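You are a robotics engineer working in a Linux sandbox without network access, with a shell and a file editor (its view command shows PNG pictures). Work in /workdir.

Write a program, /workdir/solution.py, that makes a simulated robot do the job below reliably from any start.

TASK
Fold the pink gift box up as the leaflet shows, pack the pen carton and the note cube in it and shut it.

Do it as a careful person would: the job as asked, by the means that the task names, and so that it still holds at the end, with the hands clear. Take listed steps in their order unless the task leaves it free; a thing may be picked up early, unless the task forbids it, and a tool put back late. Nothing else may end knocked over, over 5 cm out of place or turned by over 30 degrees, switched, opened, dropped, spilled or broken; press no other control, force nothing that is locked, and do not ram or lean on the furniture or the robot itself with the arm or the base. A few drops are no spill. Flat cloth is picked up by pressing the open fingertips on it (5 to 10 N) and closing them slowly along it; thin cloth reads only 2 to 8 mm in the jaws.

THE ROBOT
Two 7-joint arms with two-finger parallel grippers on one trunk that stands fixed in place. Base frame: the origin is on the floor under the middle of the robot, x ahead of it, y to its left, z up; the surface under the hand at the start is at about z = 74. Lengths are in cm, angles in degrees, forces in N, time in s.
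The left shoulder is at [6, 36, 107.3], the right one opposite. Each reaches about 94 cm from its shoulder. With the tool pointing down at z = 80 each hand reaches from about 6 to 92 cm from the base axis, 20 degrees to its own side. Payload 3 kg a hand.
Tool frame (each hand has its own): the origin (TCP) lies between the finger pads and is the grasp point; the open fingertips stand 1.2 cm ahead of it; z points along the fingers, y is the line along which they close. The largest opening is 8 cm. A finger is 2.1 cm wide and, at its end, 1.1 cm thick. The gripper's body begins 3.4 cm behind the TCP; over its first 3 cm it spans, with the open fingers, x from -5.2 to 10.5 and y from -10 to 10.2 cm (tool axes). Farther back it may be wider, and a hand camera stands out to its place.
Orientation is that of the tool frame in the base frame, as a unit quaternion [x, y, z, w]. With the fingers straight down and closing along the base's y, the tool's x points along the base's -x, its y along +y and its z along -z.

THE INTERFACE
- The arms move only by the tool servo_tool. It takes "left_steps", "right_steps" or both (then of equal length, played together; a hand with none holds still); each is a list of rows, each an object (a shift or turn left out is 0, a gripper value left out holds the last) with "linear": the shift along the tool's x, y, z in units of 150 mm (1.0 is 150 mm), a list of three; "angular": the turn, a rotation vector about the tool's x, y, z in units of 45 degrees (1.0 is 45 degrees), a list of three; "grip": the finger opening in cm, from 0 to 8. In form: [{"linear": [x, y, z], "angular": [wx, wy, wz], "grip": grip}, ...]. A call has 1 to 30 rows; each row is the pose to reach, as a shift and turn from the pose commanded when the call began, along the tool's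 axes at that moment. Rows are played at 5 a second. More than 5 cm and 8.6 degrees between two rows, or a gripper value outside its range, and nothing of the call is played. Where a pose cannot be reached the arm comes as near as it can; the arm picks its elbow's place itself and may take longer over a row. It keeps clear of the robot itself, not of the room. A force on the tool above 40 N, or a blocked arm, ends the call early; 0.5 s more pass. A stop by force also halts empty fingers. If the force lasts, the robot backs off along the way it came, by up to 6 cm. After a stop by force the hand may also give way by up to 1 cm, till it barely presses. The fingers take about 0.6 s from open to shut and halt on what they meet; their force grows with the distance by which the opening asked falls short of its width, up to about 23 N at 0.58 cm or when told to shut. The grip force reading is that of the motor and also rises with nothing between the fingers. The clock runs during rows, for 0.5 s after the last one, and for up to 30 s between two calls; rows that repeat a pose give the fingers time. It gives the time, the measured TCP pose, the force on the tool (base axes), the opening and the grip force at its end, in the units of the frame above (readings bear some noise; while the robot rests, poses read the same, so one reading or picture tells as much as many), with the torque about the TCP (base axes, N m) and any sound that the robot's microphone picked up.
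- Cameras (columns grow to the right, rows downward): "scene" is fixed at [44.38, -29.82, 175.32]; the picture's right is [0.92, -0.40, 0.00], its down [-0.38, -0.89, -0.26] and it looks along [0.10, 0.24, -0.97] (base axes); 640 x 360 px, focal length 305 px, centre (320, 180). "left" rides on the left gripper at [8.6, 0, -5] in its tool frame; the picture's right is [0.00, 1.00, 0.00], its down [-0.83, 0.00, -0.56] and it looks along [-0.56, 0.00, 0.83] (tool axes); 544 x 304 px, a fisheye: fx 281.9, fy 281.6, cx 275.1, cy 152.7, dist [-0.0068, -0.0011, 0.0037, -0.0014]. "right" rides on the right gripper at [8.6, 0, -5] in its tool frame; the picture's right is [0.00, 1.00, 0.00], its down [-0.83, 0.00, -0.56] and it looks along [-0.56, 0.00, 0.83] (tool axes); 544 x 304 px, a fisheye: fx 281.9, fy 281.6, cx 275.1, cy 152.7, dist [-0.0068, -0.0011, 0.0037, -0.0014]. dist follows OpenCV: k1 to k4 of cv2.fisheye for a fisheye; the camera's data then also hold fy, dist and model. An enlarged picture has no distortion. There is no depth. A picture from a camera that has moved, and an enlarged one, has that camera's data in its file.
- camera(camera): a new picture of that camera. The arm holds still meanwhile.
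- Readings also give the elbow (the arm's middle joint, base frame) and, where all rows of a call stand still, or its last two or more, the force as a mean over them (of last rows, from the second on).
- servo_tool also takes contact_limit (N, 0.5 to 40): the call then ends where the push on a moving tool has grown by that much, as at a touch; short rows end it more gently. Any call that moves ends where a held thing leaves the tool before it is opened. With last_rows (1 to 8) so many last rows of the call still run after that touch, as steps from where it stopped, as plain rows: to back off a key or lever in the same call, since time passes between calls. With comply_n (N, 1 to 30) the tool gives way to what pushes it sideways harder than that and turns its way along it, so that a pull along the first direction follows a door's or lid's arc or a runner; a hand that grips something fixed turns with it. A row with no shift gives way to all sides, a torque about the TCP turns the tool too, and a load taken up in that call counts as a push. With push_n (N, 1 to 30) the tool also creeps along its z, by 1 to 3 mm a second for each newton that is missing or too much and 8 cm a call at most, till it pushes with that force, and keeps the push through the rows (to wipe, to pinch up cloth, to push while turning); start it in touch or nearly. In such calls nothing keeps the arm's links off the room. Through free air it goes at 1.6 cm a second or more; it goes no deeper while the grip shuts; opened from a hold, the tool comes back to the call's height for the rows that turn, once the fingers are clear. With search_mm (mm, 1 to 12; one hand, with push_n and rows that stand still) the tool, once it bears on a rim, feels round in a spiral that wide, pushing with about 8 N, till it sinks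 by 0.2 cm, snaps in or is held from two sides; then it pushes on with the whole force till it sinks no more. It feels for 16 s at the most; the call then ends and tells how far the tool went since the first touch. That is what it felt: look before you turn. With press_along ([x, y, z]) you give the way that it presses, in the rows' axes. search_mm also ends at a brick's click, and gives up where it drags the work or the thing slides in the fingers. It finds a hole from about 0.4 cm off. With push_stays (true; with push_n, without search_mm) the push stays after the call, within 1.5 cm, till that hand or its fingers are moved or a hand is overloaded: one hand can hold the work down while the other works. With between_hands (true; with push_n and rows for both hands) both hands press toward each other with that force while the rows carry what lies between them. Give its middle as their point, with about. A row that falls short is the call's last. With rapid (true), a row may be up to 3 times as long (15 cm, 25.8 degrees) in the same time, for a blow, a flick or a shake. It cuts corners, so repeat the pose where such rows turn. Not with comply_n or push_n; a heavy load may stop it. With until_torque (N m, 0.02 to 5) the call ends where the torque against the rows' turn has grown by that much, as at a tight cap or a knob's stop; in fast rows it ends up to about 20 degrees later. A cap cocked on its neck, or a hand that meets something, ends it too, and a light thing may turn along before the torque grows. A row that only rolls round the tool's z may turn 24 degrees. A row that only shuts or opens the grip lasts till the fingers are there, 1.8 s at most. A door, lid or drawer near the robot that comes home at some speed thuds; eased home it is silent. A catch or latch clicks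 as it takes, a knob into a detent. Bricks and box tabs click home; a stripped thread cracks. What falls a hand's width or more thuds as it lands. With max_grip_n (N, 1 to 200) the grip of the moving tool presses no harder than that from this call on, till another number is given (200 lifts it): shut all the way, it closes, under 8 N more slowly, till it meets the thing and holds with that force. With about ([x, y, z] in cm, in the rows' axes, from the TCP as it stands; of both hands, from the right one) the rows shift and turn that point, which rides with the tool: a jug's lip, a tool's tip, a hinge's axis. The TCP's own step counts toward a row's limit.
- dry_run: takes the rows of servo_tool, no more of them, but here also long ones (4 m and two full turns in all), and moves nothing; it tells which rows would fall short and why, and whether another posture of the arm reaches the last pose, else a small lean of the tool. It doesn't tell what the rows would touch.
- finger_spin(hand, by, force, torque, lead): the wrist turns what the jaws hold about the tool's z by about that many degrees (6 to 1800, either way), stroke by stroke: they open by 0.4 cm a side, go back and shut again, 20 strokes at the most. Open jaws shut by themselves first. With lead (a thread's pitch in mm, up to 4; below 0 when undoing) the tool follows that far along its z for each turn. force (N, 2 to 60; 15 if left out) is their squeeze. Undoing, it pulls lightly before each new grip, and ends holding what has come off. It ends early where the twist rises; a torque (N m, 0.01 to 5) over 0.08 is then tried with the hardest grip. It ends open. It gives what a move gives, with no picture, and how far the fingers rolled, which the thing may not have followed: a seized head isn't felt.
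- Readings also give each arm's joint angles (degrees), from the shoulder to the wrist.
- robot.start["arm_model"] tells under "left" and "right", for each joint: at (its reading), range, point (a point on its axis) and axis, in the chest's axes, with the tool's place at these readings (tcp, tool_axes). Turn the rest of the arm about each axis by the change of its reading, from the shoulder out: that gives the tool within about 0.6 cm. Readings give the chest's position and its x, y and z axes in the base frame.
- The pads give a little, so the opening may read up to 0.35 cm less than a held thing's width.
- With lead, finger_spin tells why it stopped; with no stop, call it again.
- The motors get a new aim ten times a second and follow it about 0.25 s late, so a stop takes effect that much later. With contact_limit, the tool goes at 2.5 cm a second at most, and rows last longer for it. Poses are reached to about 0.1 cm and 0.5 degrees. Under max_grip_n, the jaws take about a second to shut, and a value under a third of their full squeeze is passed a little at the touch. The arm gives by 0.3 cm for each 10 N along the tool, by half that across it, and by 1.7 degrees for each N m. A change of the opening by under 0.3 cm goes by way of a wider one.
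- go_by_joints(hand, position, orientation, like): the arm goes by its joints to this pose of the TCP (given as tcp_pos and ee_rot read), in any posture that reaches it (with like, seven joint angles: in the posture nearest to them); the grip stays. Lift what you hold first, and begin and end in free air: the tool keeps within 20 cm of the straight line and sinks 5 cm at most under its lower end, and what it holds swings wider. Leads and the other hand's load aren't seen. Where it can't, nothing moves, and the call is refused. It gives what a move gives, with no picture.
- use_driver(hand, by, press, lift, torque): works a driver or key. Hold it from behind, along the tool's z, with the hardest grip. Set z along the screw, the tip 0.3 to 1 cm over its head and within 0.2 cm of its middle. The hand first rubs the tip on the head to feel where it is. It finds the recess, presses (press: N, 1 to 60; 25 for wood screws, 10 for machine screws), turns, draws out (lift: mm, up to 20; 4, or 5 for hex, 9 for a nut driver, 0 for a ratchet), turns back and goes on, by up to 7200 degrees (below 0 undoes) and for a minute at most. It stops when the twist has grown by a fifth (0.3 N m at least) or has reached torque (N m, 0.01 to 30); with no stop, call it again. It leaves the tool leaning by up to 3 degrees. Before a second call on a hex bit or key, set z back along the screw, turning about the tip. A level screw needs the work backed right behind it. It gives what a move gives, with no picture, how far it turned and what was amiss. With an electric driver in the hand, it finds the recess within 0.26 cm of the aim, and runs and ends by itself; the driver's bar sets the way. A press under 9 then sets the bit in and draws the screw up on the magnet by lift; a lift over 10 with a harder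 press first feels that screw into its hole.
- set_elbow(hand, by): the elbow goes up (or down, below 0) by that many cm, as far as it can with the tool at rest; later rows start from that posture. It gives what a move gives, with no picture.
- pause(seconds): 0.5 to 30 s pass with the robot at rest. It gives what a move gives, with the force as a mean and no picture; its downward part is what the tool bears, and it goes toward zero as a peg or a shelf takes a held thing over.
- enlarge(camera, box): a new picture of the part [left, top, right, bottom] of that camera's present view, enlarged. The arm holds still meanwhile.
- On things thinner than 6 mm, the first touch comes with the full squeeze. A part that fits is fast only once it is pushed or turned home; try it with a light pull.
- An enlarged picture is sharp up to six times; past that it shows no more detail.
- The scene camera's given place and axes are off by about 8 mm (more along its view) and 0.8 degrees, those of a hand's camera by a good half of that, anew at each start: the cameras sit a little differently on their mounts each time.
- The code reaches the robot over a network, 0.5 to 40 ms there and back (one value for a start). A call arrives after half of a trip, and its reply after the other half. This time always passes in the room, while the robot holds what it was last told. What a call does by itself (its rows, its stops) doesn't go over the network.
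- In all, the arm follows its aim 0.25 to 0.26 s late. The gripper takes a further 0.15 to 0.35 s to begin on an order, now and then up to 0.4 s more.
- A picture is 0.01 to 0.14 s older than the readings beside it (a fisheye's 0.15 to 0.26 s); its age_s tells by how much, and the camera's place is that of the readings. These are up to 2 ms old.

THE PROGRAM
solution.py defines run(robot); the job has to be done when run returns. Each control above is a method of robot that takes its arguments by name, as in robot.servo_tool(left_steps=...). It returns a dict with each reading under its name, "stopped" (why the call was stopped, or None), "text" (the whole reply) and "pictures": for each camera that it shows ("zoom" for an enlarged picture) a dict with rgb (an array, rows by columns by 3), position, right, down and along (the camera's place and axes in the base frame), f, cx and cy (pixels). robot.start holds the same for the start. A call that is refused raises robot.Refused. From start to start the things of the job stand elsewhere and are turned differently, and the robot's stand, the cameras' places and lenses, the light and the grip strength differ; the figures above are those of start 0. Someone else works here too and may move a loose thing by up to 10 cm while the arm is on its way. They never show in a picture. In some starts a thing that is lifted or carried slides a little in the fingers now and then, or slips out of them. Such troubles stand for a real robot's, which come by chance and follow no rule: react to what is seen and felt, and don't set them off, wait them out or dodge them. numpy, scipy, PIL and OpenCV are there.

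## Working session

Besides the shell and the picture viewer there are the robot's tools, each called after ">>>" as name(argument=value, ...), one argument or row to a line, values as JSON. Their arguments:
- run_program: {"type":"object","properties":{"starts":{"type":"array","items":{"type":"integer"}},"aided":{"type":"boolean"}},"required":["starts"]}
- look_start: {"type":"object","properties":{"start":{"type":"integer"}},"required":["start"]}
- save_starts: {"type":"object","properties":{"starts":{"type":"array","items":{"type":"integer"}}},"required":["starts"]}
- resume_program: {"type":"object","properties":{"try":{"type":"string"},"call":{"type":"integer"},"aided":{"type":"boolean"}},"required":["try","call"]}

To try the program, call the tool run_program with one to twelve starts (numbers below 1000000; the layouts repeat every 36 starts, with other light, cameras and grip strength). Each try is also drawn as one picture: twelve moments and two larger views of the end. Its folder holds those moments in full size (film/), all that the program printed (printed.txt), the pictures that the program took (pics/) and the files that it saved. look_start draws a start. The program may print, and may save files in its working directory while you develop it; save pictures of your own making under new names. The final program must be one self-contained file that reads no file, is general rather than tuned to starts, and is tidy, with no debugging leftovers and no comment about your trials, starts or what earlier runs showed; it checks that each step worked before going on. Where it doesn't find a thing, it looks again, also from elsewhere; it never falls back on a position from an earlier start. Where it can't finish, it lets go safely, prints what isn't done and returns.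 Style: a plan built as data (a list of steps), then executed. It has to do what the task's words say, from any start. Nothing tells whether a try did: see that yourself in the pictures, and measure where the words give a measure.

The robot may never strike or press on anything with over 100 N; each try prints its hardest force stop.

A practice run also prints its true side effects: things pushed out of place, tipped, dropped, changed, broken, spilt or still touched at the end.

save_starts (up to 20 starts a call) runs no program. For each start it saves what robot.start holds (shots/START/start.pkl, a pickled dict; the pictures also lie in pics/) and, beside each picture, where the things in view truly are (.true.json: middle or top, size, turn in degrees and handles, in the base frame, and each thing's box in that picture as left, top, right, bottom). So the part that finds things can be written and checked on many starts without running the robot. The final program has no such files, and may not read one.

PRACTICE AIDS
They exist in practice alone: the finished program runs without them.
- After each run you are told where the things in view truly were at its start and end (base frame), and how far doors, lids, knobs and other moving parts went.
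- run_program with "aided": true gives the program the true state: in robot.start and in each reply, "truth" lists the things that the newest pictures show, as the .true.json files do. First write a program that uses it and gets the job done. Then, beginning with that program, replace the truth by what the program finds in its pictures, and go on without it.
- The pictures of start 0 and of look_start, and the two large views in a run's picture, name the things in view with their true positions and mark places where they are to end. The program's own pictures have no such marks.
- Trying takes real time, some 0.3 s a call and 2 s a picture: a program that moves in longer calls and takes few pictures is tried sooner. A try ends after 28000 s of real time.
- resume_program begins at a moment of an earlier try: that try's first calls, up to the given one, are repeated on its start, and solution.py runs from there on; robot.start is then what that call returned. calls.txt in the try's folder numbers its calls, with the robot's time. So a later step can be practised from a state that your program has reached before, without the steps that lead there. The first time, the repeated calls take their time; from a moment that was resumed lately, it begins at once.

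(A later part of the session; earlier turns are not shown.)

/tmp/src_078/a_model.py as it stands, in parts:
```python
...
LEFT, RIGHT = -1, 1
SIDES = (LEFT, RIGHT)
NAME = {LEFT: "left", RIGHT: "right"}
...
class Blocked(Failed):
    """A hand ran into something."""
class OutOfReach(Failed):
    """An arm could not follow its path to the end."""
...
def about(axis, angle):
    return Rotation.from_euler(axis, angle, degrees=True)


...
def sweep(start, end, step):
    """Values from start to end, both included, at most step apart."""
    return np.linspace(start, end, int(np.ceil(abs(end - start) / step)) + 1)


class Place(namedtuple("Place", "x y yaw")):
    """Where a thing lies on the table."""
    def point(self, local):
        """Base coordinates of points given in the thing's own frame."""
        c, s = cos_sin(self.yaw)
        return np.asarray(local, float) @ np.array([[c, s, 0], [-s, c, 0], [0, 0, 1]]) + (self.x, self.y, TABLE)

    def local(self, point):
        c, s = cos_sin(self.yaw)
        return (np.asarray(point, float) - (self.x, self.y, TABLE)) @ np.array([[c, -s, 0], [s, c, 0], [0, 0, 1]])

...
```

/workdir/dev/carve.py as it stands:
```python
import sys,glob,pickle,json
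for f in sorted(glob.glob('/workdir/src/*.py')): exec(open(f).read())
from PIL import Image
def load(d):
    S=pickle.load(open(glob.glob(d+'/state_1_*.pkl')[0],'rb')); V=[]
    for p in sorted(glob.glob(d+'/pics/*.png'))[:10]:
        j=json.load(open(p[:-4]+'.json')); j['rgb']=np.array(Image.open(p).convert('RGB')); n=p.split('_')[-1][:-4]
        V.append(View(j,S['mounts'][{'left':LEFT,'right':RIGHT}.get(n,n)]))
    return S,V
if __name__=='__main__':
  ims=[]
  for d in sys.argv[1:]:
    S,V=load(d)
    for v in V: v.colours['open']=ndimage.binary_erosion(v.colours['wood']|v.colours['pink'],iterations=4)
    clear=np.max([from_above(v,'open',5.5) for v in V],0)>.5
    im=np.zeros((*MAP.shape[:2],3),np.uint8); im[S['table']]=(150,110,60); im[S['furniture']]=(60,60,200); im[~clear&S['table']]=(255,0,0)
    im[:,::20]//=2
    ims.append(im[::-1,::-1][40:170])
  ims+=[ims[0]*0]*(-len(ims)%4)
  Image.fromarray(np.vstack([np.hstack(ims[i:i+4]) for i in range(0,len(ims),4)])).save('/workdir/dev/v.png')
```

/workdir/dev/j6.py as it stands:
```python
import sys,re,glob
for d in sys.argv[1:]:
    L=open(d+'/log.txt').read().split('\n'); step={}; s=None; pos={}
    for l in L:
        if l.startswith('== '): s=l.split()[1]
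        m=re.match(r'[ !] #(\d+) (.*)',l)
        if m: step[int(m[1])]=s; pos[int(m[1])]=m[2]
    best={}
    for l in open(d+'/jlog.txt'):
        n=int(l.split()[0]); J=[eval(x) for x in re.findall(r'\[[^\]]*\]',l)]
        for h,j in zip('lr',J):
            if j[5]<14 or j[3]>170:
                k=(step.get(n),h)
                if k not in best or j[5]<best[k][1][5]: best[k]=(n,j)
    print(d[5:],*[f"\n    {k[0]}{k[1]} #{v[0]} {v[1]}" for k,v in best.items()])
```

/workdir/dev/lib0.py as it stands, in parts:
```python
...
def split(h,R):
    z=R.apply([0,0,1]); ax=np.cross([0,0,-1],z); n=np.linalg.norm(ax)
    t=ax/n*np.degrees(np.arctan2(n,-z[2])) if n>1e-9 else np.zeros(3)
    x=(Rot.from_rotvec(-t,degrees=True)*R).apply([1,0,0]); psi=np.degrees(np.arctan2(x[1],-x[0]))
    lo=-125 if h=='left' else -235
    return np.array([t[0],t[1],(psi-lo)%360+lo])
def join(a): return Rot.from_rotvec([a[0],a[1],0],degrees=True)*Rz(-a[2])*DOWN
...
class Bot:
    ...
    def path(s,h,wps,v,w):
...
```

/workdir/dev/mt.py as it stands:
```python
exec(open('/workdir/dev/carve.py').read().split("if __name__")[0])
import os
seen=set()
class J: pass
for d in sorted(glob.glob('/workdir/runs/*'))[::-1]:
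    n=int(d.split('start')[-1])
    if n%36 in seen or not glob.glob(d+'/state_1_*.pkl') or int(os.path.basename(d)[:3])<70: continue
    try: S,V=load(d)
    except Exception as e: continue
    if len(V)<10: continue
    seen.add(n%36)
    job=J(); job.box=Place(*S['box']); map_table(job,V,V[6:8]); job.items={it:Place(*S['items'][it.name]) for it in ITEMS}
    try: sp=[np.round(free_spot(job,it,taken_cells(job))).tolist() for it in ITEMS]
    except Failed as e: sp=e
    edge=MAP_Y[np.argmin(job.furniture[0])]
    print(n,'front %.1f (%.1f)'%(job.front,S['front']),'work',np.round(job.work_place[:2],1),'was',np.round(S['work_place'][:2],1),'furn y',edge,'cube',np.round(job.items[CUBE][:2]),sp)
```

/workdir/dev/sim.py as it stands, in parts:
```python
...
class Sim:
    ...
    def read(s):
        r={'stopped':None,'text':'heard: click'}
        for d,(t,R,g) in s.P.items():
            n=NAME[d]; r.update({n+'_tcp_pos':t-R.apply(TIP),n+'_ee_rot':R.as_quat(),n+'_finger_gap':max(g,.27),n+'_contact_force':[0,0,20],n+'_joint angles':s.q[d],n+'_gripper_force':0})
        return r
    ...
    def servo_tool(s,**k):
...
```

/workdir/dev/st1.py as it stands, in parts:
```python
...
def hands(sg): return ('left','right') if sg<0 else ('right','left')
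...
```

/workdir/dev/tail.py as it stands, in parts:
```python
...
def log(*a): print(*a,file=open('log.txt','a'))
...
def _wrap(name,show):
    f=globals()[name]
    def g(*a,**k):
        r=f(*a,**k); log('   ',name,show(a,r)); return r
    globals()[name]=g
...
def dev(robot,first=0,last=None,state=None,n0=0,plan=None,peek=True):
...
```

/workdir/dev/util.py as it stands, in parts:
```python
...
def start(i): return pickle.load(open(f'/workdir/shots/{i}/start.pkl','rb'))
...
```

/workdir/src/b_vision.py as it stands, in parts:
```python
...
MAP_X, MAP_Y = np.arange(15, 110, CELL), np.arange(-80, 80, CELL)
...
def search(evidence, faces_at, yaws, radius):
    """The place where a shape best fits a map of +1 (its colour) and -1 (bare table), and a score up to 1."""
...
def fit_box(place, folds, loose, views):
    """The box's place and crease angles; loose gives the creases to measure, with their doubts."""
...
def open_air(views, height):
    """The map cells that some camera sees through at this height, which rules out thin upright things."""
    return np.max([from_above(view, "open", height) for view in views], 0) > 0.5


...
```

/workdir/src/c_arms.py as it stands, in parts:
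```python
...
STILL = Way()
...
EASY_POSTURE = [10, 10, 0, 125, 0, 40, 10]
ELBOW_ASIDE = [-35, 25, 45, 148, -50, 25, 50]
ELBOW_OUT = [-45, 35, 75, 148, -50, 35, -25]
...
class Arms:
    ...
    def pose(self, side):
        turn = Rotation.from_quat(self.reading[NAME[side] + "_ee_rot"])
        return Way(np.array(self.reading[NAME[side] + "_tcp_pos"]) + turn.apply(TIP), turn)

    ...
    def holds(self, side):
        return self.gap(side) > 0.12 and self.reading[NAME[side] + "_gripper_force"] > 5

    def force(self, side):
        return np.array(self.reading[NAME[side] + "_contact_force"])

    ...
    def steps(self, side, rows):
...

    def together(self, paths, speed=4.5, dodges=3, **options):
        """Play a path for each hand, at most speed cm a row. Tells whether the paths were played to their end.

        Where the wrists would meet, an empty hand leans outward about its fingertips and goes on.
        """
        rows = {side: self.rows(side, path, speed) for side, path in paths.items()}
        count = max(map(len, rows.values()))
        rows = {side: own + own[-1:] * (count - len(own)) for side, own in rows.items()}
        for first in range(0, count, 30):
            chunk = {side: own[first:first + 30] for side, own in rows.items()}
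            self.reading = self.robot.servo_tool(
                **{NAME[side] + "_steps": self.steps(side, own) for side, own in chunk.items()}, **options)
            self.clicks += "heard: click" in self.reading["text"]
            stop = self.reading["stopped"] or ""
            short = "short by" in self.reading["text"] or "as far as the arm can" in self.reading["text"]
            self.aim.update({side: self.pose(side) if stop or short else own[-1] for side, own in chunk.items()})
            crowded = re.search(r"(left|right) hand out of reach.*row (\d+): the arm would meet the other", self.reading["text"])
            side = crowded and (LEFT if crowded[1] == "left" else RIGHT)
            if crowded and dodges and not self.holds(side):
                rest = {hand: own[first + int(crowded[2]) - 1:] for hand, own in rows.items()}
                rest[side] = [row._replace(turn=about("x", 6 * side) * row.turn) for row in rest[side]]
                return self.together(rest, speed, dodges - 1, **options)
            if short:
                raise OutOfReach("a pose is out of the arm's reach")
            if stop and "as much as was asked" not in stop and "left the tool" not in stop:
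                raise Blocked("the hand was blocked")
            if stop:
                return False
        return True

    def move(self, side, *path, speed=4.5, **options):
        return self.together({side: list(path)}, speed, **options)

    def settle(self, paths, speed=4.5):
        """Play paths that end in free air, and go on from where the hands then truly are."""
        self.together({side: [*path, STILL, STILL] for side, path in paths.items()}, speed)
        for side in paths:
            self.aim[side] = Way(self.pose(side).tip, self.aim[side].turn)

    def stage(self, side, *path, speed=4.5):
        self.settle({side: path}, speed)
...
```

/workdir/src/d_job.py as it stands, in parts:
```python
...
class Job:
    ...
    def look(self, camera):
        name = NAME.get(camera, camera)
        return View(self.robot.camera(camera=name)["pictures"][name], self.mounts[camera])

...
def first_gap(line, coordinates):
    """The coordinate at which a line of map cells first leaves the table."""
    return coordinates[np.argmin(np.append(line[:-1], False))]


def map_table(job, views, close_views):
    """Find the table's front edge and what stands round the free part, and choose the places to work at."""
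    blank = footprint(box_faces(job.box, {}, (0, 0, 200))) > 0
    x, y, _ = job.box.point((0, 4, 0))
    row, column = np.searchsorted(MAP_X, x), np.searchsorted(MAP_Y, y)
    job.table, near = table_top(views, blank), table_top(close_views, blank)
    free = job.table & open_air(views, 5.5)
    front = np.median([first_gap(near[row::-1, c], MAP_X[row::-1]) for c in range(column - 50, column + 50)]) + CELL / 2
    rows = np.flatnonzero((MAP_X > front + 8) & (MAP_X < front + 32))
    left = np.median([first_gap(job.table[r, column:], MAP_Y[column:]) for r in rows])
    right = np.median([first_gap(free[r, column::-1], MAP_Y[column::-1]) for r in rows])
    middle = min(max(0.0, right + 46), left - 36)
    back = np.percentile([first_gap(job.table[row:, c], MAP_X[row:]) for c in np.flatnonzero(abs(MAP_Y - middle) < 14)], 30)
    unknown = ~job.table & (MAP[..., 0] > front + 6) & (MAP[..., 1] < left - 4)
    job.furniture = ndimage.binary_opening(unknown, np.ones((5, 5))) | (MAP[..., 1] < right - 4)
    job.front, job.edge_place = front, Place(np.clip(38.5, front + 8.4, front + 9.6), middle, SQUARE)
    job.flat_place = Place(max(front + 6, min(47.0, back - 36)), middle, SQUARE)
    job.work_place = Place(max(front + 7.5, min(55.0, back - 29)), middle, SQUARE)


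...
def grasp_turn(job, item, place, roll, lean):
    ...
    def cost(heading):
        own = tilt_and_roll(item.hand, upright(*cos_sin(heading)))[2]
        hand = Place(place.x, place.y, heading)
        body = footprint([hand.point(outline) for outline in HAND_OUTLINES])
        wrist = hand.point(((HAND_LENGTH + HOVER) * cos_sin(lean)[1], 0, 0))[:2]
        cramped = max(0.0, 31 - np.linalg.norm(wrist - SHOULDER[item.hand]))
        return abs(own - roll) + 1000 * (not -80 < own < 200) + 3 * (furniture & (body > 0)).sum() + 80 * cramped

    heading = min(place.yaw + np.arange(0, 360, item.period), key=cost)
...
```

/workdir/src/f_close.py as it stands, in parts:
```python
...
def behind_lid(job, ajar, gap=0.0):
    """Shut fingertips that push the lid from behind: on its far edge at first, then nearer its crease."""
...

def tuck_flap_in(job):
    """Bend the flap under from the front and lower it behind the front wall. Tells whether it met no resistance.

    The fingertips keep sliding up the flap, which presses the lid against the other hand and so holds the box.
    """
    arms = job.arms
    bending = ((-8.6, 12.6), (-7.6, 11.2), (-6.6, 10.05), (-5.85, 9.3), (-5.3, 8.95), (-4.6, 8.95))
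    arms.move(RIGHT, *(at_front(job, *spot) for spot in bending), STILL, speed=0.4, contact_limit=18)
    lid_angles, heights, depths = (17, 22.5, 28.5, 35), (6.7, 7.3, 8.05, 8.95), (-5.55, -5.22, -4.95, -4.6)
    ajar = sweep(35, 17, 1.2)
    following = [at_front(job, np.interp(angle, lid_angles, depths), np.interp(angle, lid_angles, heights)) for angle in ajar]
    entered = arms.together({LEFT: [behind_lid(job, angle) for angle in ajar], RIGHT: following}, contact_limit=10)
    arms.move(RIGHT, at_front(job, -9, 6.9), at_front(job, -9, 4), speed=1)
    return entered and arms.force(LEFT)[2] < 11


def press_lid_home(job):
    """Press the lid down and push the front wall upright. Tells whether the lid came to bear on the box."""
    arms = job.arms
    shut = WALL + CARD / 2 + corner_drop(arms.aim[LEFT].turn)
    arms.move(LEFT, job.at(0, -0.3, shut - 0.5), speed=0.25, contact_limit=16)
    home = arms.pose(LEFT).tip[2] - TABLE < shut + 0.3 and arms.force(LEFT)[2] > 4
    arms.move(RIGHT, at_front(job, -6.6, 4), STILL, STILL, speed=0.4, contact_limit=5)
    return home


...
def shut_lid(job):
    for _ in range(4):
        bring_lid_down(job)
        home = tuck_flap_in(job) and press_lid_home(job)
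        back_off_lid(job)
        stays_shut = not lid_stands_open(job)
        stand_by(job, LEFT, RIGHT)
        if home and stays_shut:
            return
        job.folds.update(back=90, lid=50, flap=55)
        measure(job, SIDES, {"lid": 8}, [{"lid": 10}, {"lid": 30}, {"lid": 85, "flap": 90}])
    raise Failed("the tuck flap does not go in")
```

```bash
cd /workdir; for s in 60 61 63 65 68 69; do echo $s; sed -n '/== 31/,$p' runs/092_start$s/log.txt | sed -n '5p;8,9p' | cut -c1-130; done; echo; for d in runs/089_start{47,50,51,55,57,71} runs/092_start*; do for k in 9 17 25; do sed -n "/== $k /,/== $((k+1)) /p" $d/log.txt | grep '^  #' | tail -1 | grep -o '[lr](.*\]' | tr '\n' ' '; done; echo; done; python3 dev/j6.py runs/092_* | grep -E "start|^ *(1l|2r|29l|30r)" | tr '\n' ' ' | sed 's/092_/\n/g; s/  */ /g'; python3 dev/carve.py runs/092_start70 runs/092_start71 runs/092_start69 runs/092_start65
```

```text
60
  #320 l(0.0,2.1,8.9) F[0 2 3] g0.0 bw=88 l=58 tf=47
  #323 [lF[1 6 5]] r(-0.1,-4.9,8.8) F[-2 -5 0] g4.03 tf=103
  #324 l(-0.1,1.1,7.7) F[-1 9 6] g0.0 r(-0.0,-5.8,6.5) F[1 -6 -3] g4.01 bw=91 l=69 tf=106
61
  #304 l(0.2,2.2,9.0) F[0 2 4] g0.0 bw=90 l=54 tf=47
  #307 [lF[1 5 5]] r(0.0,-4.8,8.9) F[0 -6 0] g3.99 tf=107
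  #308 l(0.1,1.3,7.6) F[0 8 6] g0.0 r(0.0,-5.9,6.6) F[0 -6 -3] g4.0 l=69 tf=102
63
  #306 l(0.2,1.9,9.1) F[1 1 3] g0.0 bw=88 l=57 tf=47
  #309 [lF[0 6 5]] r(0.0,-4.9,9.1) F[1 -6 -1] g4.01 l=54 tf=102
  #310 l(-0.0,0.9,7.7) F[1 8 6] g0.0 r(0.0,-5.9,6.7) F[0 -7 -2] g4.01 box(53.5, 0.2, -89.0, 0) bw=90 l=69
65
  #318 l(0.1,2.1,9.0) F[2 1 3] g0.01 bw=89 l=55 tf=48
  #321 [lF[0 4 5]] r(-0.1,-4.9,8.9) F[-2 -5 -2] g4.0 l=53 tf=107
  #322 l(0.0,1.1,7.8) F[0 8 8] g0.01 r(-0.1,-5.9,6.7) F[-1 -6 -4] g3.98 bw=91 l=67
68
  #309 l(-0.0,2.1,9.1) F[1 0 2] g0.0 bw=89 l=55 tf=48
  #312 [lF[0 3 5]] r(-0.0,-4.9,9.8) F[2 -7 0] g3.99 box(54.7, 0.1, -89.0, 0) l=51 tf=98
  #313 l(-0.1,1.0,7.7) F[-1 8 4] g0.0 r(-0.0,-5.9,6.6) F[0 -5 0] g3.99 l=70 tf=100
69
  #320 l(0.0,2.1,9.0) g0.0 bw=90 l=54 tf=47
  #323 [lF[0 3 6]] r(-0.0,-4.9,8.8) F[0 -5 -1] g4.02 l=50 tf=113
  #324 l(-0.1,1.1,7.8) F[-3 5 7] g0.0 r(-0.0,-5.8,6.5) F[0 -5 -2] g4.02 l=66

r(6.9,-6.0,2.8) F[-2 -1 9] l(-7.0,-6.1,2.9) F[1 0 8] r(1.7,-6.0,3.4) F[2 -1 8] 
r(6.9,-6.0,2.5) F[-1 -1 6] l(-7.0,-6.0,2.5) F[-1 -1 8] r(1.7,-6.1,3.3) F[0 -1 7] 
r(7.1,-5.9,2.5) F[2 -2 9] l(-7.0,-5.9,2.5) F[0 0 7] r(1.5,-6.1,3.4) F[1 -1 7] 
r(7.0,-6.0,2.4) F[1 -2 5] l(-6.9,-5.9,2.6) F[-1 -1 7] r(1.4,-5.8,3.4) F[3 -2 7] 
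r(6.9,-6.1,2.5) F[0 0 6] l(-6.9,-5.9,2.4) F[-1 0 8] r(1.5,-6.0,3.3) F[-1 1 4] 
r(7.2,-6.0,2.6) F[2 -1 12] l(-7.0,-5.9,2.5) F[-1 1 8] r(1.6,-6.0,3.4) F[1 0 5] 

r(6.9,-5.9,2.5) F[1 -2 6] l(-7.0,-5.9,2.7) F[-2 -1 7] r(1.5,-6.0,3.3) F[0 0 3] 
r(7.0,-6.0,2.7) F[-2 0 6] l(-6.9,-5.8,2.7) F[2 2 8] r(1.5,-5.8,3.3) F[-1 0 6] 
r(6.9,-5.8,2.6) F[2 -2 11] l(-6.9,-6.1,2.4) F[-1 0 4] r(1.4,-5.9,3.4) F[2 -1 5] 
r(6.9,-6.0,2.5) F[2 -2 10] l(-6.9,-6.0,2.6) F[1 0 5] r(1.5,-5.8,3.3) F[0 -1 6] 
r(7.0,-6.1,2.6) F[2 -2 11] l(-7.1,-6.0,2.5) F[1 0 5] r(1.5,-5.9,3.3) F[1 1 2] 
r(7.0,-6.1,2.6) F[1 -1 7] l(-6.9,-6.0,2.5) F[-2 -1 6] r(1.5,-6.0,3.4) F[2 -1 8] 
r(7.2,-6.0,2.6) F[2 0 8] r(1.5,-6.0,3.1) F[-1 -1 8] 
r(7.0,-5.8,2.6) F[1 -2 8] l(-7.1,-5.9,2.5) F[-1 0 6] r(1.7,-5.9,3.3) F[1 0 8] 

start51 1l #13 [13, 26, -6, 141, 12, 13, -27] 2r #23 [32, 20, -6, 152, 14, 9, 13] 
start60 1l #13 [15, 24, -6, 145, 13, 11, -64] 29l #276 [6, 25, -7, 144, 15, 12, -194] 30r #303 [-28, 14, 38, 151, -62, 12, 68] 
start61 1l #17 [-2, 24, -1, 145, 2, 11, -4] 29l #261 [1, 23, -3, 147, 7, 10, -8] 30r #284 [-32, 33, 20, 133, -62, 8, 45] 
start63 30r #286 [-26, 29, 12, 139, -66, 2, 49] 
start65 
start68 2r #27 [5, 19, -5, 154, 15, 7, 4] 30r #289 [-20, 24, 22, 154, 45, -12, -46] 
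start69 30r #304 [8, 10, 7, 154, -40, 6, 54] 
start70 
start71 1l #13 [0, 20, -2, 155, 10, 5, -8] 2r #23 [32, 21, -2, 151, 5, 8, -11] 29l #284 [-3, 21, -4, 152, 10, 7, -17] 30r #306 [3, 22, -1, 158, 0, -12, 2] 
```

```bash
cd /workdir; python3 - <<'E'
import glob
from PIL import Image
P=sorted(glob.glob('runs/092_start70/pics/*.png'))[:10]; print([p.split('/')[-1] for p in P])
ims=[Image.open(P[i]).convert('RGB').resize((544,304)) for i in (2,4,7,9)]
M=Image.new('RGB',(1280,608+260))
for i,im in enumerate(ims): M.paste(im,(i%2*544,i//2*304))
M.paste(Image.open('dev/v.png').crop((0,0,640,130)).resize((1280,260),Image.NEAREST),(0,608)); M.save('dev/v.png')
E
```

```text
['000_left.png', '000_right.png', '000_scene.png', '002_left.png', '003_right.png', '004_scene.png', '007_left.png', '008_right.png', '010_left.png', '011_right.png']
```

View /workdir/dev/v.png

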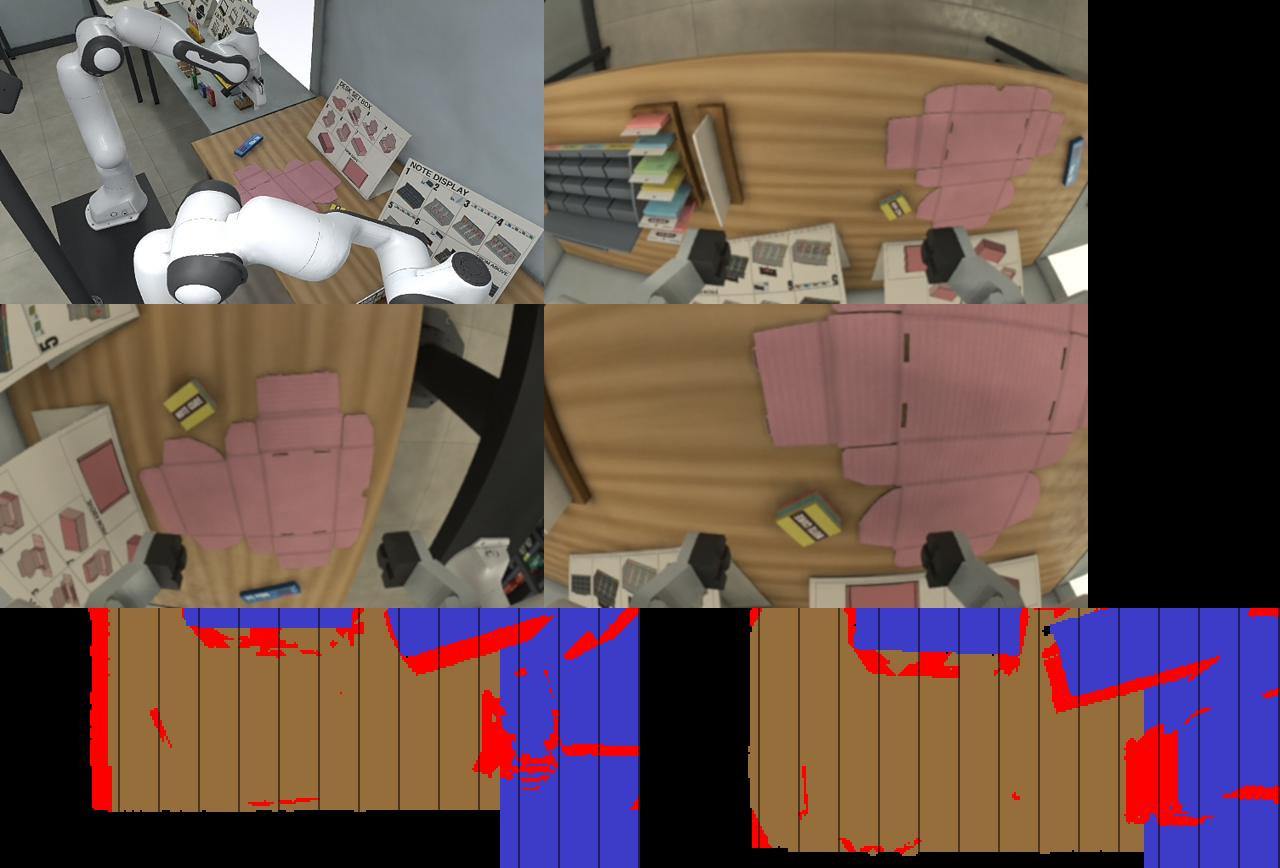

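```bash
cd /workdir; cat > dev/carve3.py <<'E'
exec(open('/workdir/dev/carve.py').read().split("if __name__")[0])
import os
sign={}
for n in range(36):
    for f in glob.glob(f'/workdir/shots/{n}/pics/*.true.json'):
        d=json.load(open(f)); d=d if isinstance(d,list) else d.get('things')
        for t in d:
            if t['name'] in('header sign','sign holder'): sign[n]=t['centre'][1]
sign.update({70%36:-42.5,71%36:-47.5,47%36:-52.5,50%36:-57.5,55%36:-62.5,57%36:-52.5,60%36:-57.5,61%36:-52.5,63%36:-57.5,65%36:-52.5,68%36:-62.5,69%36:-57.5})
seen=set(); R=[]
for d in sorted(glob.glob('/workdir/runs/*'))[::-1]:
    n=int(d.split('start')[-1])
    if n in seen or not glob.glob(d+'/state_1_*.pkl') or int(os.path.basename(d)[:3])<70: continue
    try: S,V=load(d)
    except Exception as e: continue
    if len(V)<10: continue
    seen.add(n); H=[v for v in V if v.picture.get('model')=='fisheye']
    front=S['front']; rows=np.flatnonzero((MAP_X>front+8)&(MAP_X<front+28)); column=np.searchsorted(MAP_Y,Place(*S['box']).point((0,4,0))[1]); T=S['table']
    f=lambda M:np.median([first_gap(M[r,column::-1],MAP_Y[column::-1]) for r in rows])
    e=np.array([f(T&open_air(H,h)) for h in (1.5,2,2.5,3,4)]); s=sign.get(n%36)
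    if s is None: s=round((e[2]-1+2.5)/5)*5-2.5; n=-n
    R.append((n,s,*(e-s)))
for r in np.array(R).T: print(' '.join('%4g'%x for x in r))
E
python3 dev/carve3.py; for s in 68 71 63; do n=$(grep "== 30" runs/092_start$s/log.txt | grep -o "call [0-9]*" | cut -d' ' -f2); awk -v n=$n '$1>n && $1<n+14' runs/092_start$s/jlog.txt | sed 's/l \[[^]]*\] [0-9.]* //; s/servo_tool//' | tr '\n' ';'; echo; done
```

```text
  71   70   69   68   65   63   61   60  -51   57   55   50   47  -56  -49  -58  -46  -45  -44  -43  -37  -36  -64  -62   53   42   41  -40  -39   35  -31  -30  -23  -16  -12    2  -18   -4
-47.5 -42.5 -57.5 -62.5 -52.5 -57.5 -52.5 -57.5 -47.5 -52.5 -62.5 -57.5 -52.5 -47.5 -47.5 -57.5 -52.5 -47.5 -52.5 -42.5 -42.5 -62.5 -52.5 -52.5 -52.5 -47.5 -47.5 -42.5 -37.5 -47.5 -57.5 -42.5 -57.5 -42.5 -37.5 -62.5 -42.5 -42.5
 3.5  3.5  4.5    4    4    4    4 4.25   -1    4  4.5    4  3.5   -1   -1 -0.5 -0.5   -1   -1  3.5 -1.5  2.5   15   -1    4  3.5  3.5 -1.5 -1.5    4 -0.5 -1.5 -0.5 -1.5 -1.5    4  3.5 -1.5
   4  3.5  4.5  4.5    4  4.5    4  4.5   -1    4    5  4.5  3.5 -0.5   -1    0 -0.5 -0.5 -0.5  3.5   -1  2.5 -0.5 -0.5  4.5    4    4   -1 -1.5    4 -0.25   -1    0   -1 -1.5  4.5  3.5   -1
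   4    4    5  4.5  4.5    5  4.5    5 -0.5  4.5  5.5    5    4 -0.5 -0.5    0    0 -0.5    0  3.5   -1  2.5    0    0  4.5    4    4   -1   -1  4.5    0   -1  0.5   -1   -1    5  3.5   -1
 4.5    4  5.5    5  4.5    5    5 5.25 -0.5    5  5.5    5    4    0    0  0.5  0.5    0  0.5    4 -0.5  2.5  0.5  0.5    5  4.5  4.5 -0.5   -1  4.5  0.5 -0.5  0.5 -0.5   -1  5.5    4 -0.5
   5  4.5    6  5.5  5.5    6  5.5    6  0.5  5.5  6.5    6  4.5  0.5  0.5  1.5    1  0.5    1  4.5    0    2    1    1  5.5    5    5    0 -0.5    5  1.5    0  1.5    0 -0.5    6    4 -0.5
286 r [5, -5, -12, 164, 2, 9, -9] 0.0 ;287 r [5, -5, -12, 164, 1, 9, -9] 0.1 go_by_joints;289 r [-20, 24, 22, 154, 45, -12, -46] 0.1 ;290 r [-20, 24, 22, 154, 45, -12, -46] 27.7 ;291 r [-11, 16, 13, 156, 47, -6, -46] 27.7 ;292 r [68, 14, -39, 155, 34, 4, -2] 27.4 ;294 r [75, 38, -38, 118, 33, 26, 16] 28.1 ;295 r [75, 38, -38, 117, 33, 26, 16] 27.8 ;296 r [69, 45, -30, 114, 37, 21, 14] 28.1 ;297 r [70, 45, -31, 114, 36, 21, 14] 0.0 ;298 r [75, 39, -37, 117, 34, 25, 16] 0.2 ;
303 r [11, -6, -12, 165, -7, 8, 6] 0.1 ;304 r [5, -5, -5, 165, -4, 8, 4] 0.0 go_by_joints;306 r [3, 22, -1, 158, 0, -12, 2] 0.0 ;307 r [3, 22, -1, 158, 0, -12, 2] 21.8 ;308 r [3, 15, -1, 160, 0, -7, 2] 21.9 ;309 r [84, 11, -47, 161, 21, 2, 17] 21.9 ;311 r [80, 35, -36, 120, 26, 24, 28] 21.9 ;312 r [80, 35, -36, 121, 26, 24, 28] 22.0 ;313 r [74, 42, -29, 118, 30, 18, 26] 21.6 ;314 r [74, 42, -29, 118, 30, 18, 26] 0.1 ;315 r [80, 36, -35, 121, 27, 23, 27] 0.0 ;
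283 r [4, 4, -7, 153, 6, 12, -9] 0.0 ;284 r [-63, 7, 56, 152, -19, 13, 10] 0.0 go_by_joints;286 r [-26, 29, 12, 139, -66, 2, 49] 0.1 ;287 r [-26, 29, 12, 139, -66, 2, 49] 35.7 ;288 r [-34, 24, 21, 142, -57, 6, 40] 35.8 ;289 r [-11, 10, 23, 154, -56, 8, 67] 35.8 ;291 r [7, 33, 30, 118, -48, 30, 72] 36.5 ;292 r [7, 33, 29, 118, -48, 30, 72] 36.0 ;293 r [10, 39, 26, 115, -54, 27, 77] 36.2 ;294 r [10, 39, 26, 115, -54, 27, 77] 0.1 ;295 r [6, 33, 30, 118, -48, 30, 72] 0.1 ;
```

```bash
cd /workdir; python3 - <<'E'
def sub(f,a,b):
    s=open(f).read(); assert s.count(a)==1,(f,a,s.count(a)); open(f,'w').write(s.replace(a,b))
f='src/c_arms.py'
sub(f,'ELBOW_ASIDE = [-35, 25, 45, 148, -50, 25, 50]','ELBOW_ASIDE = [-85, 30, 85, 150, -55, 30, 50]')
s=open(f).read()
a=s.index('    def together(self'); b=s.index('    def move(self')
s=s[:a]+'''    def together(self, paths, speed=4.5, dodges=3, **options):
        """Play a path for each hand, at most speed cm a row. Tells whether the paths were played to their end.

        Where the wrists would meet, an empty hand leans outward about its fingertips and goes on.
        """
        rows = {side: self.rows(side, path, speed) for side, path in paths.items()}
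        count = max(map(len, rows.values()))
        rows = {side: own + own[-1:] * (count - len(own)) for side, own in rows.items()}
        for first in range(0, count, 30):
            chunk = {side: own[first:first + 30] for side, own in rows.items()}
            self.reading = self.robot.servo_tool(
                **{NAME[side] + "_steps": self.steps(side, own) for side, own in chunk.items()}, **options)
            text, stop = self.reading["text"], self.reading["stopped"] or ""
            self.clicks += "heard: click" in text
            short = "short by" in text or "as far as the arm can" in text
            self.aim.update({side: self.pose(side) if stop or short else own[-1] for side, own in chunk.items()})
            crowded = re.search(r"(left|right) hand out of reach.*row (\\d+): the arm would meet the other", text)
            side = crowded and (LEFT if crowded[1] == "left" else RIGHT)
            if crowded and dodges and not self.holds(side):
                rest = {hand: own[first + int(crowded[2]) - 1:] for hand, own in rows.items()}
                rest[side] = [row._replace(turn=about("x", 6 * side) * row.turn) for row in rest[side]]
                return self.together(rest, speed, dodges - 1, **options)
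            if short:
                raise OutOfReach("a pose is out of the arm's reach")
            jolt = re.search(r"stopped in row (\\d+).*passed its limit", text)
            if jolt:
                self.aim = {side: self.pose(side) for side in SIDES}
                rest = {side: own[first + max(0, int(jolt[1]) - 2):] for side, own in rows.items()}
                return "contact_limit" not in options and self.go_on_gently(rest, options)
            if stop and "as much as was asked" not in stop and "left the tool" not in stop:
                raise Blocked("the arm was blocked")
            if stop:
                return False
        return True

    def go_on_gently(self, paths, options):
        """After a jolt, try the rest of the way slowly; only a hand that is held up again counts as blocked."""
        self.together(paths, 1.0, contact_limit=16, **options)
        if any(np.linalg.norm(self.aim[side].tip - path[-1].tip) > 0.6 for side, path in paths.items()):
            raise Blocked("the hand was blocked")
        return True

'''+s[b:]
open(f,'w').write(s)
f='src/d_job.py'
sub(f,'free = job.table & open_air(views, 5.5)','free = job.table & open_air([view for view in views if view.mount is not job.mounts["scene"]], 3)')
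sub(f,'(MAP_X < front + 32))','(MAP_X < front + 28))')
sub(f,'right + 46','right + 47.5')
sub(f,'< right - 4)','< right - 3.5)')
sub(f,'''        return abs(own - roll) + 1000 * (not -80 < own < 200) + 3 * (furniture & (body > 0)).sum() + 80 * cramped
''','''        strain = 4 * max(0, -65 - own) + 1000 * (not -100 < own < 200)
        return abs(own - roll) + strain + 3 * (furniture & (body > 0)).sum() + 80 * cramped
''')
f='src/f_close.py'
s=open(f).read()
a=s.index('def tuck_flap_in'); b=s.index('def press_lid_home')
s=s[:a]+'''def bend_flap_under(job, lower):
    """Bend the flap under from the front, this much lower than usual. Tells whether the box stayed about where it was.

    The fingertips keep sliding up the flap, which presses the lid against the other hand and so holds the box.
    """
    def depth_seen():
        place, _, _ = fit_box(job.box, job.folds, {"lid": 3}, [job.look(LEFT)])
        return job.box.local((place.x, place.y, 0))[1]

    before = depth_seen()
    bending = ((-8.6, 12.6), (-7.6, 11.2), (-6.6, 10.05), (-5.85, 9.3), (-5.3, 8.95 - lower), (-4.42, 8.95 - lower))
    job.arms.move(RIGHT, *(at_front(job, *spot) for spot in bending), STILL, speed=0.4, contact_limit=18)
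    slid = np.clip(depth_seen() - before, 0, 3)
    job.box = Place(*job.box.point((0, slid, 0))[:2], job.box.yaw)
    return slid < 0.4


def tuck_flap_in(job, lower):
    """Lower the bent flap behind the front wall with both hands. Tells whether it met no resistance."""
    arms, ajar = job.arms, sweep(35, 17, 1.2)
    depths = np.interp(ajar, (17, 22.5, 28.5, 35), (-5.35, -5.02, -4.75, -4.42))
    heights = np.interp(ajar, (17, 22.5, 28.5, 35), (6.7, 7.3 - lower / 3, 8.05 - lower / 1.5, 8.95 - lower))
    entered = arms.together({LEFT: [behind_lid(job, angle) for angle in ajar],
                             RIGHT: [at_front(job, *spot) for spot in zip(depths, heights)]}, contact_limit=11)
    arms.move(RIGHT, at_front(job, -9, 6.9), at_front(job, -9, 4), speed=1)
    return entered and arms.force(LEFT)[2] < 11


'''+s[b:]
s=s.replace('''    for _ in range(4):
        bring_lid_down(job)
        home = tuck_flap_in(job) and press_lid_home(job)
''','''    for lower in (0, 0.3, 0.5, 0.5):
        bring_lid_down(job)
        home = bend_flap_under(job, lower) and tuck_flap_in(job, lower) and press_lid_home(job)
''')
open(f,'w').write(s)
E
cat > dev/inj.py <<'E'
_af=at_front; _N=[0,0]
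def at_front(job,v,z): return _af(job,v,z+(1.2 if _N[0]==1 and _N[1] and z>7 else 0))
_b=bring_lid_down
def bring_lid_down(job): _b(job); _N[0]+=1
_wrap('bend_flap_under',lambda a,r:r)
def run(robot):
    _N[1]=int(abs(robot.start['left_tcp_pos'][0])*100)%3==0; log('! INJECT',_N[1])
    dev(robot,peek=False)
E
sed -i 's/job=J(); job.box/job=J(); job.mounts=S["mounts"]; job.box/' dev/mt.py; python3 dev/mt.py | cut -c1-140 | awk '{print $1,$6,$7,$8,$15,$16,$17,$18,$19,$20,$21,$22,$23,$24,$25,$26,$27,$28}' | head -14; dev/b.sh < dev/inj.py
```

```text
71 [49.5 4.5] was cube [ 42. -14.] [[48.0, 43.0, 0.0], [48.0, -34.0, 0.0]]    
70 [55. 9.] was [70. -8.] [[60.0, 48.0, 0.0], [67.0, -30.0, 0.0]]      
69 [55. 0.] was [ 64. -26.] [[62.0, 39.0, 0.0], [70.0, -28.0, 0.0]]     
68 [55. 0.] was [ 48. -41.] [[74.0, 26.0, 90.0], [48.0, -41.0, 0.0]]     
65 [55. 0.] was [ 73. -12.] [[72.0, 34.0, 90.0], [67.0, -39.0, 0.0]]     
63 [53.5 0. ] -56.0 cube [ 56. -28.] [[72.0, 26.0, 90.0], [55.0, -39.0, 0.0]]   
61 [52. 0.] was [ 56. -29.] [[50.0, 38.0, 0.0], [58.0, -39.0, 0.0]]     
60 [55. 0.] was [ 63. -30.] [[50.0, 38.0, 0.0], [62.0, -39.0, 0.0]]     
51 [55. 0.] was [ 43. -18.] [[52.0, 38.0, 0.0], [54.0, -39.0, 0.0]]     
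57 [55. 0.] was [ 48. -28.] [[63.0, 38.0, 0.0], [48.0, -39.0, 0.0]]     
55 [55. 0.] was [ 58. -36.] [[74.0, 26.0, 90.0], [58.0, -39.0, 0.0]]     
50 [50.5 0. ] -56.0 cube [ 50. -31.] [[66.0, 34.0, 90.0], [48.0, -39.0, 0.0]]   
47 [55. 0.] was [ 66. -29.] [[56.0, 38.0, 0.0], [64.0, -39.0, 0.0]]     
56 [56.5 0. ] -51.0 cube [ 58. -20.] [[76.0, 33.0, 162.0], [54.0, -39.0, 0.0]]   
```

```bash
cd /workdir; ls; ls runs | tail -5; wc -l src/*.py solution.py; cat dev/inj.py; cat dev/b.sh; cat dev/s.sh
```

```text
__pycache__
dev
pics
runs
shots
solution.py
src
start0
092_start65
092_start68
092_start69
092_start70
092_start71
   148 src/a_model.py
   207 src/b_vision.py
   210 src/c_arms.py
   377 src/d_job.py
   409 src/e_fold.py
   234 src/f_close.py
    65 src/z_plan.py
  1745 solution.py
  3395 total
_af=at_front; _N=[0,0]
def at_front(job,v,z): return _af(job,v,z+(1.2 if _N[0]==1 and _N[1] and z>7 else 0))
_b=bring_lid_down
def bring_lid_down(job): _b(job); _N[0]+=1
_wrap('bend_flap_under',lambda a,r:r)
def run(robot):
    _N[1]=int(abs(robot.start['left_tcp_pos'][0])*100)%3==0; log('! INJECT',_N[1])
    dev(robot,peek=False)
#!/bin/bash
# build solution.py = src/* + dev tail + stdin ; "final" = no tail
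cd /workdir
if [ "$1" = final ]; then cat src/*.py > solution.py; else cat src/*.py dev/tail.py - > solution.py; fi
python3 -m py_compile solution.py
#!/bin/bash
# s.sh N: short summary of the last N tries: warnings, bad fits, state at some steps, failure context
cd /workdir; for d in $(ls -d runs/* | tail -${1:-1}); do echo "$d"; python3 - $d <<'P'
import sys,re
L=open(sys.argv[1]+'/log.txt').read().split('\n'); step=''
fail=[i for i,l in enumerate(L) if l.startswith('FAILED')]
lo=max([i for i,l in enumerate(L) if l.startswith('== ')]) if fail else 10**9
for i,l in enumerate(L):
    if i>=lo: print(l[:330 if l[:1] in '!F' else 170]); continue
    if l.startswith('== '):
        step=l.split()[1]
        if step in('0','4','END'): print(l[:200])
        if step=='29': print('  ',re.findall(r'(?:llw|rlw|tf|\bl)=-?\d+',l))
    elif 'places' in l: print(l)
    elif l.startswith('!') and 'click' not in l: print(step,l[:300])
    elif 'err' in l and 'search' not in l:
        e=[float(x) for x in re.search(r'err \[([^\]]*)',l).group(1).split()]; sh=float(re.search(r'share ([\d.]+)',l).group(1))
        if (max(abs(e[0]),abs(e[1]))>.45 or abs(e[2])>1.6 or sh<.5) and step not in('31',) and "'outer'" not in l: print(step,l[:130])
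    elif l.startswith('  #'):
        F=[abs(float(x)) for m in re.findall(r'F\[([^\]]*)',l) for x in m.split()]
        if F and max(F)>27: print(step,l[:170])
    elif 'packed False' in l or 'pen_in_fingers None' in l: print(step,l)
P
done
```

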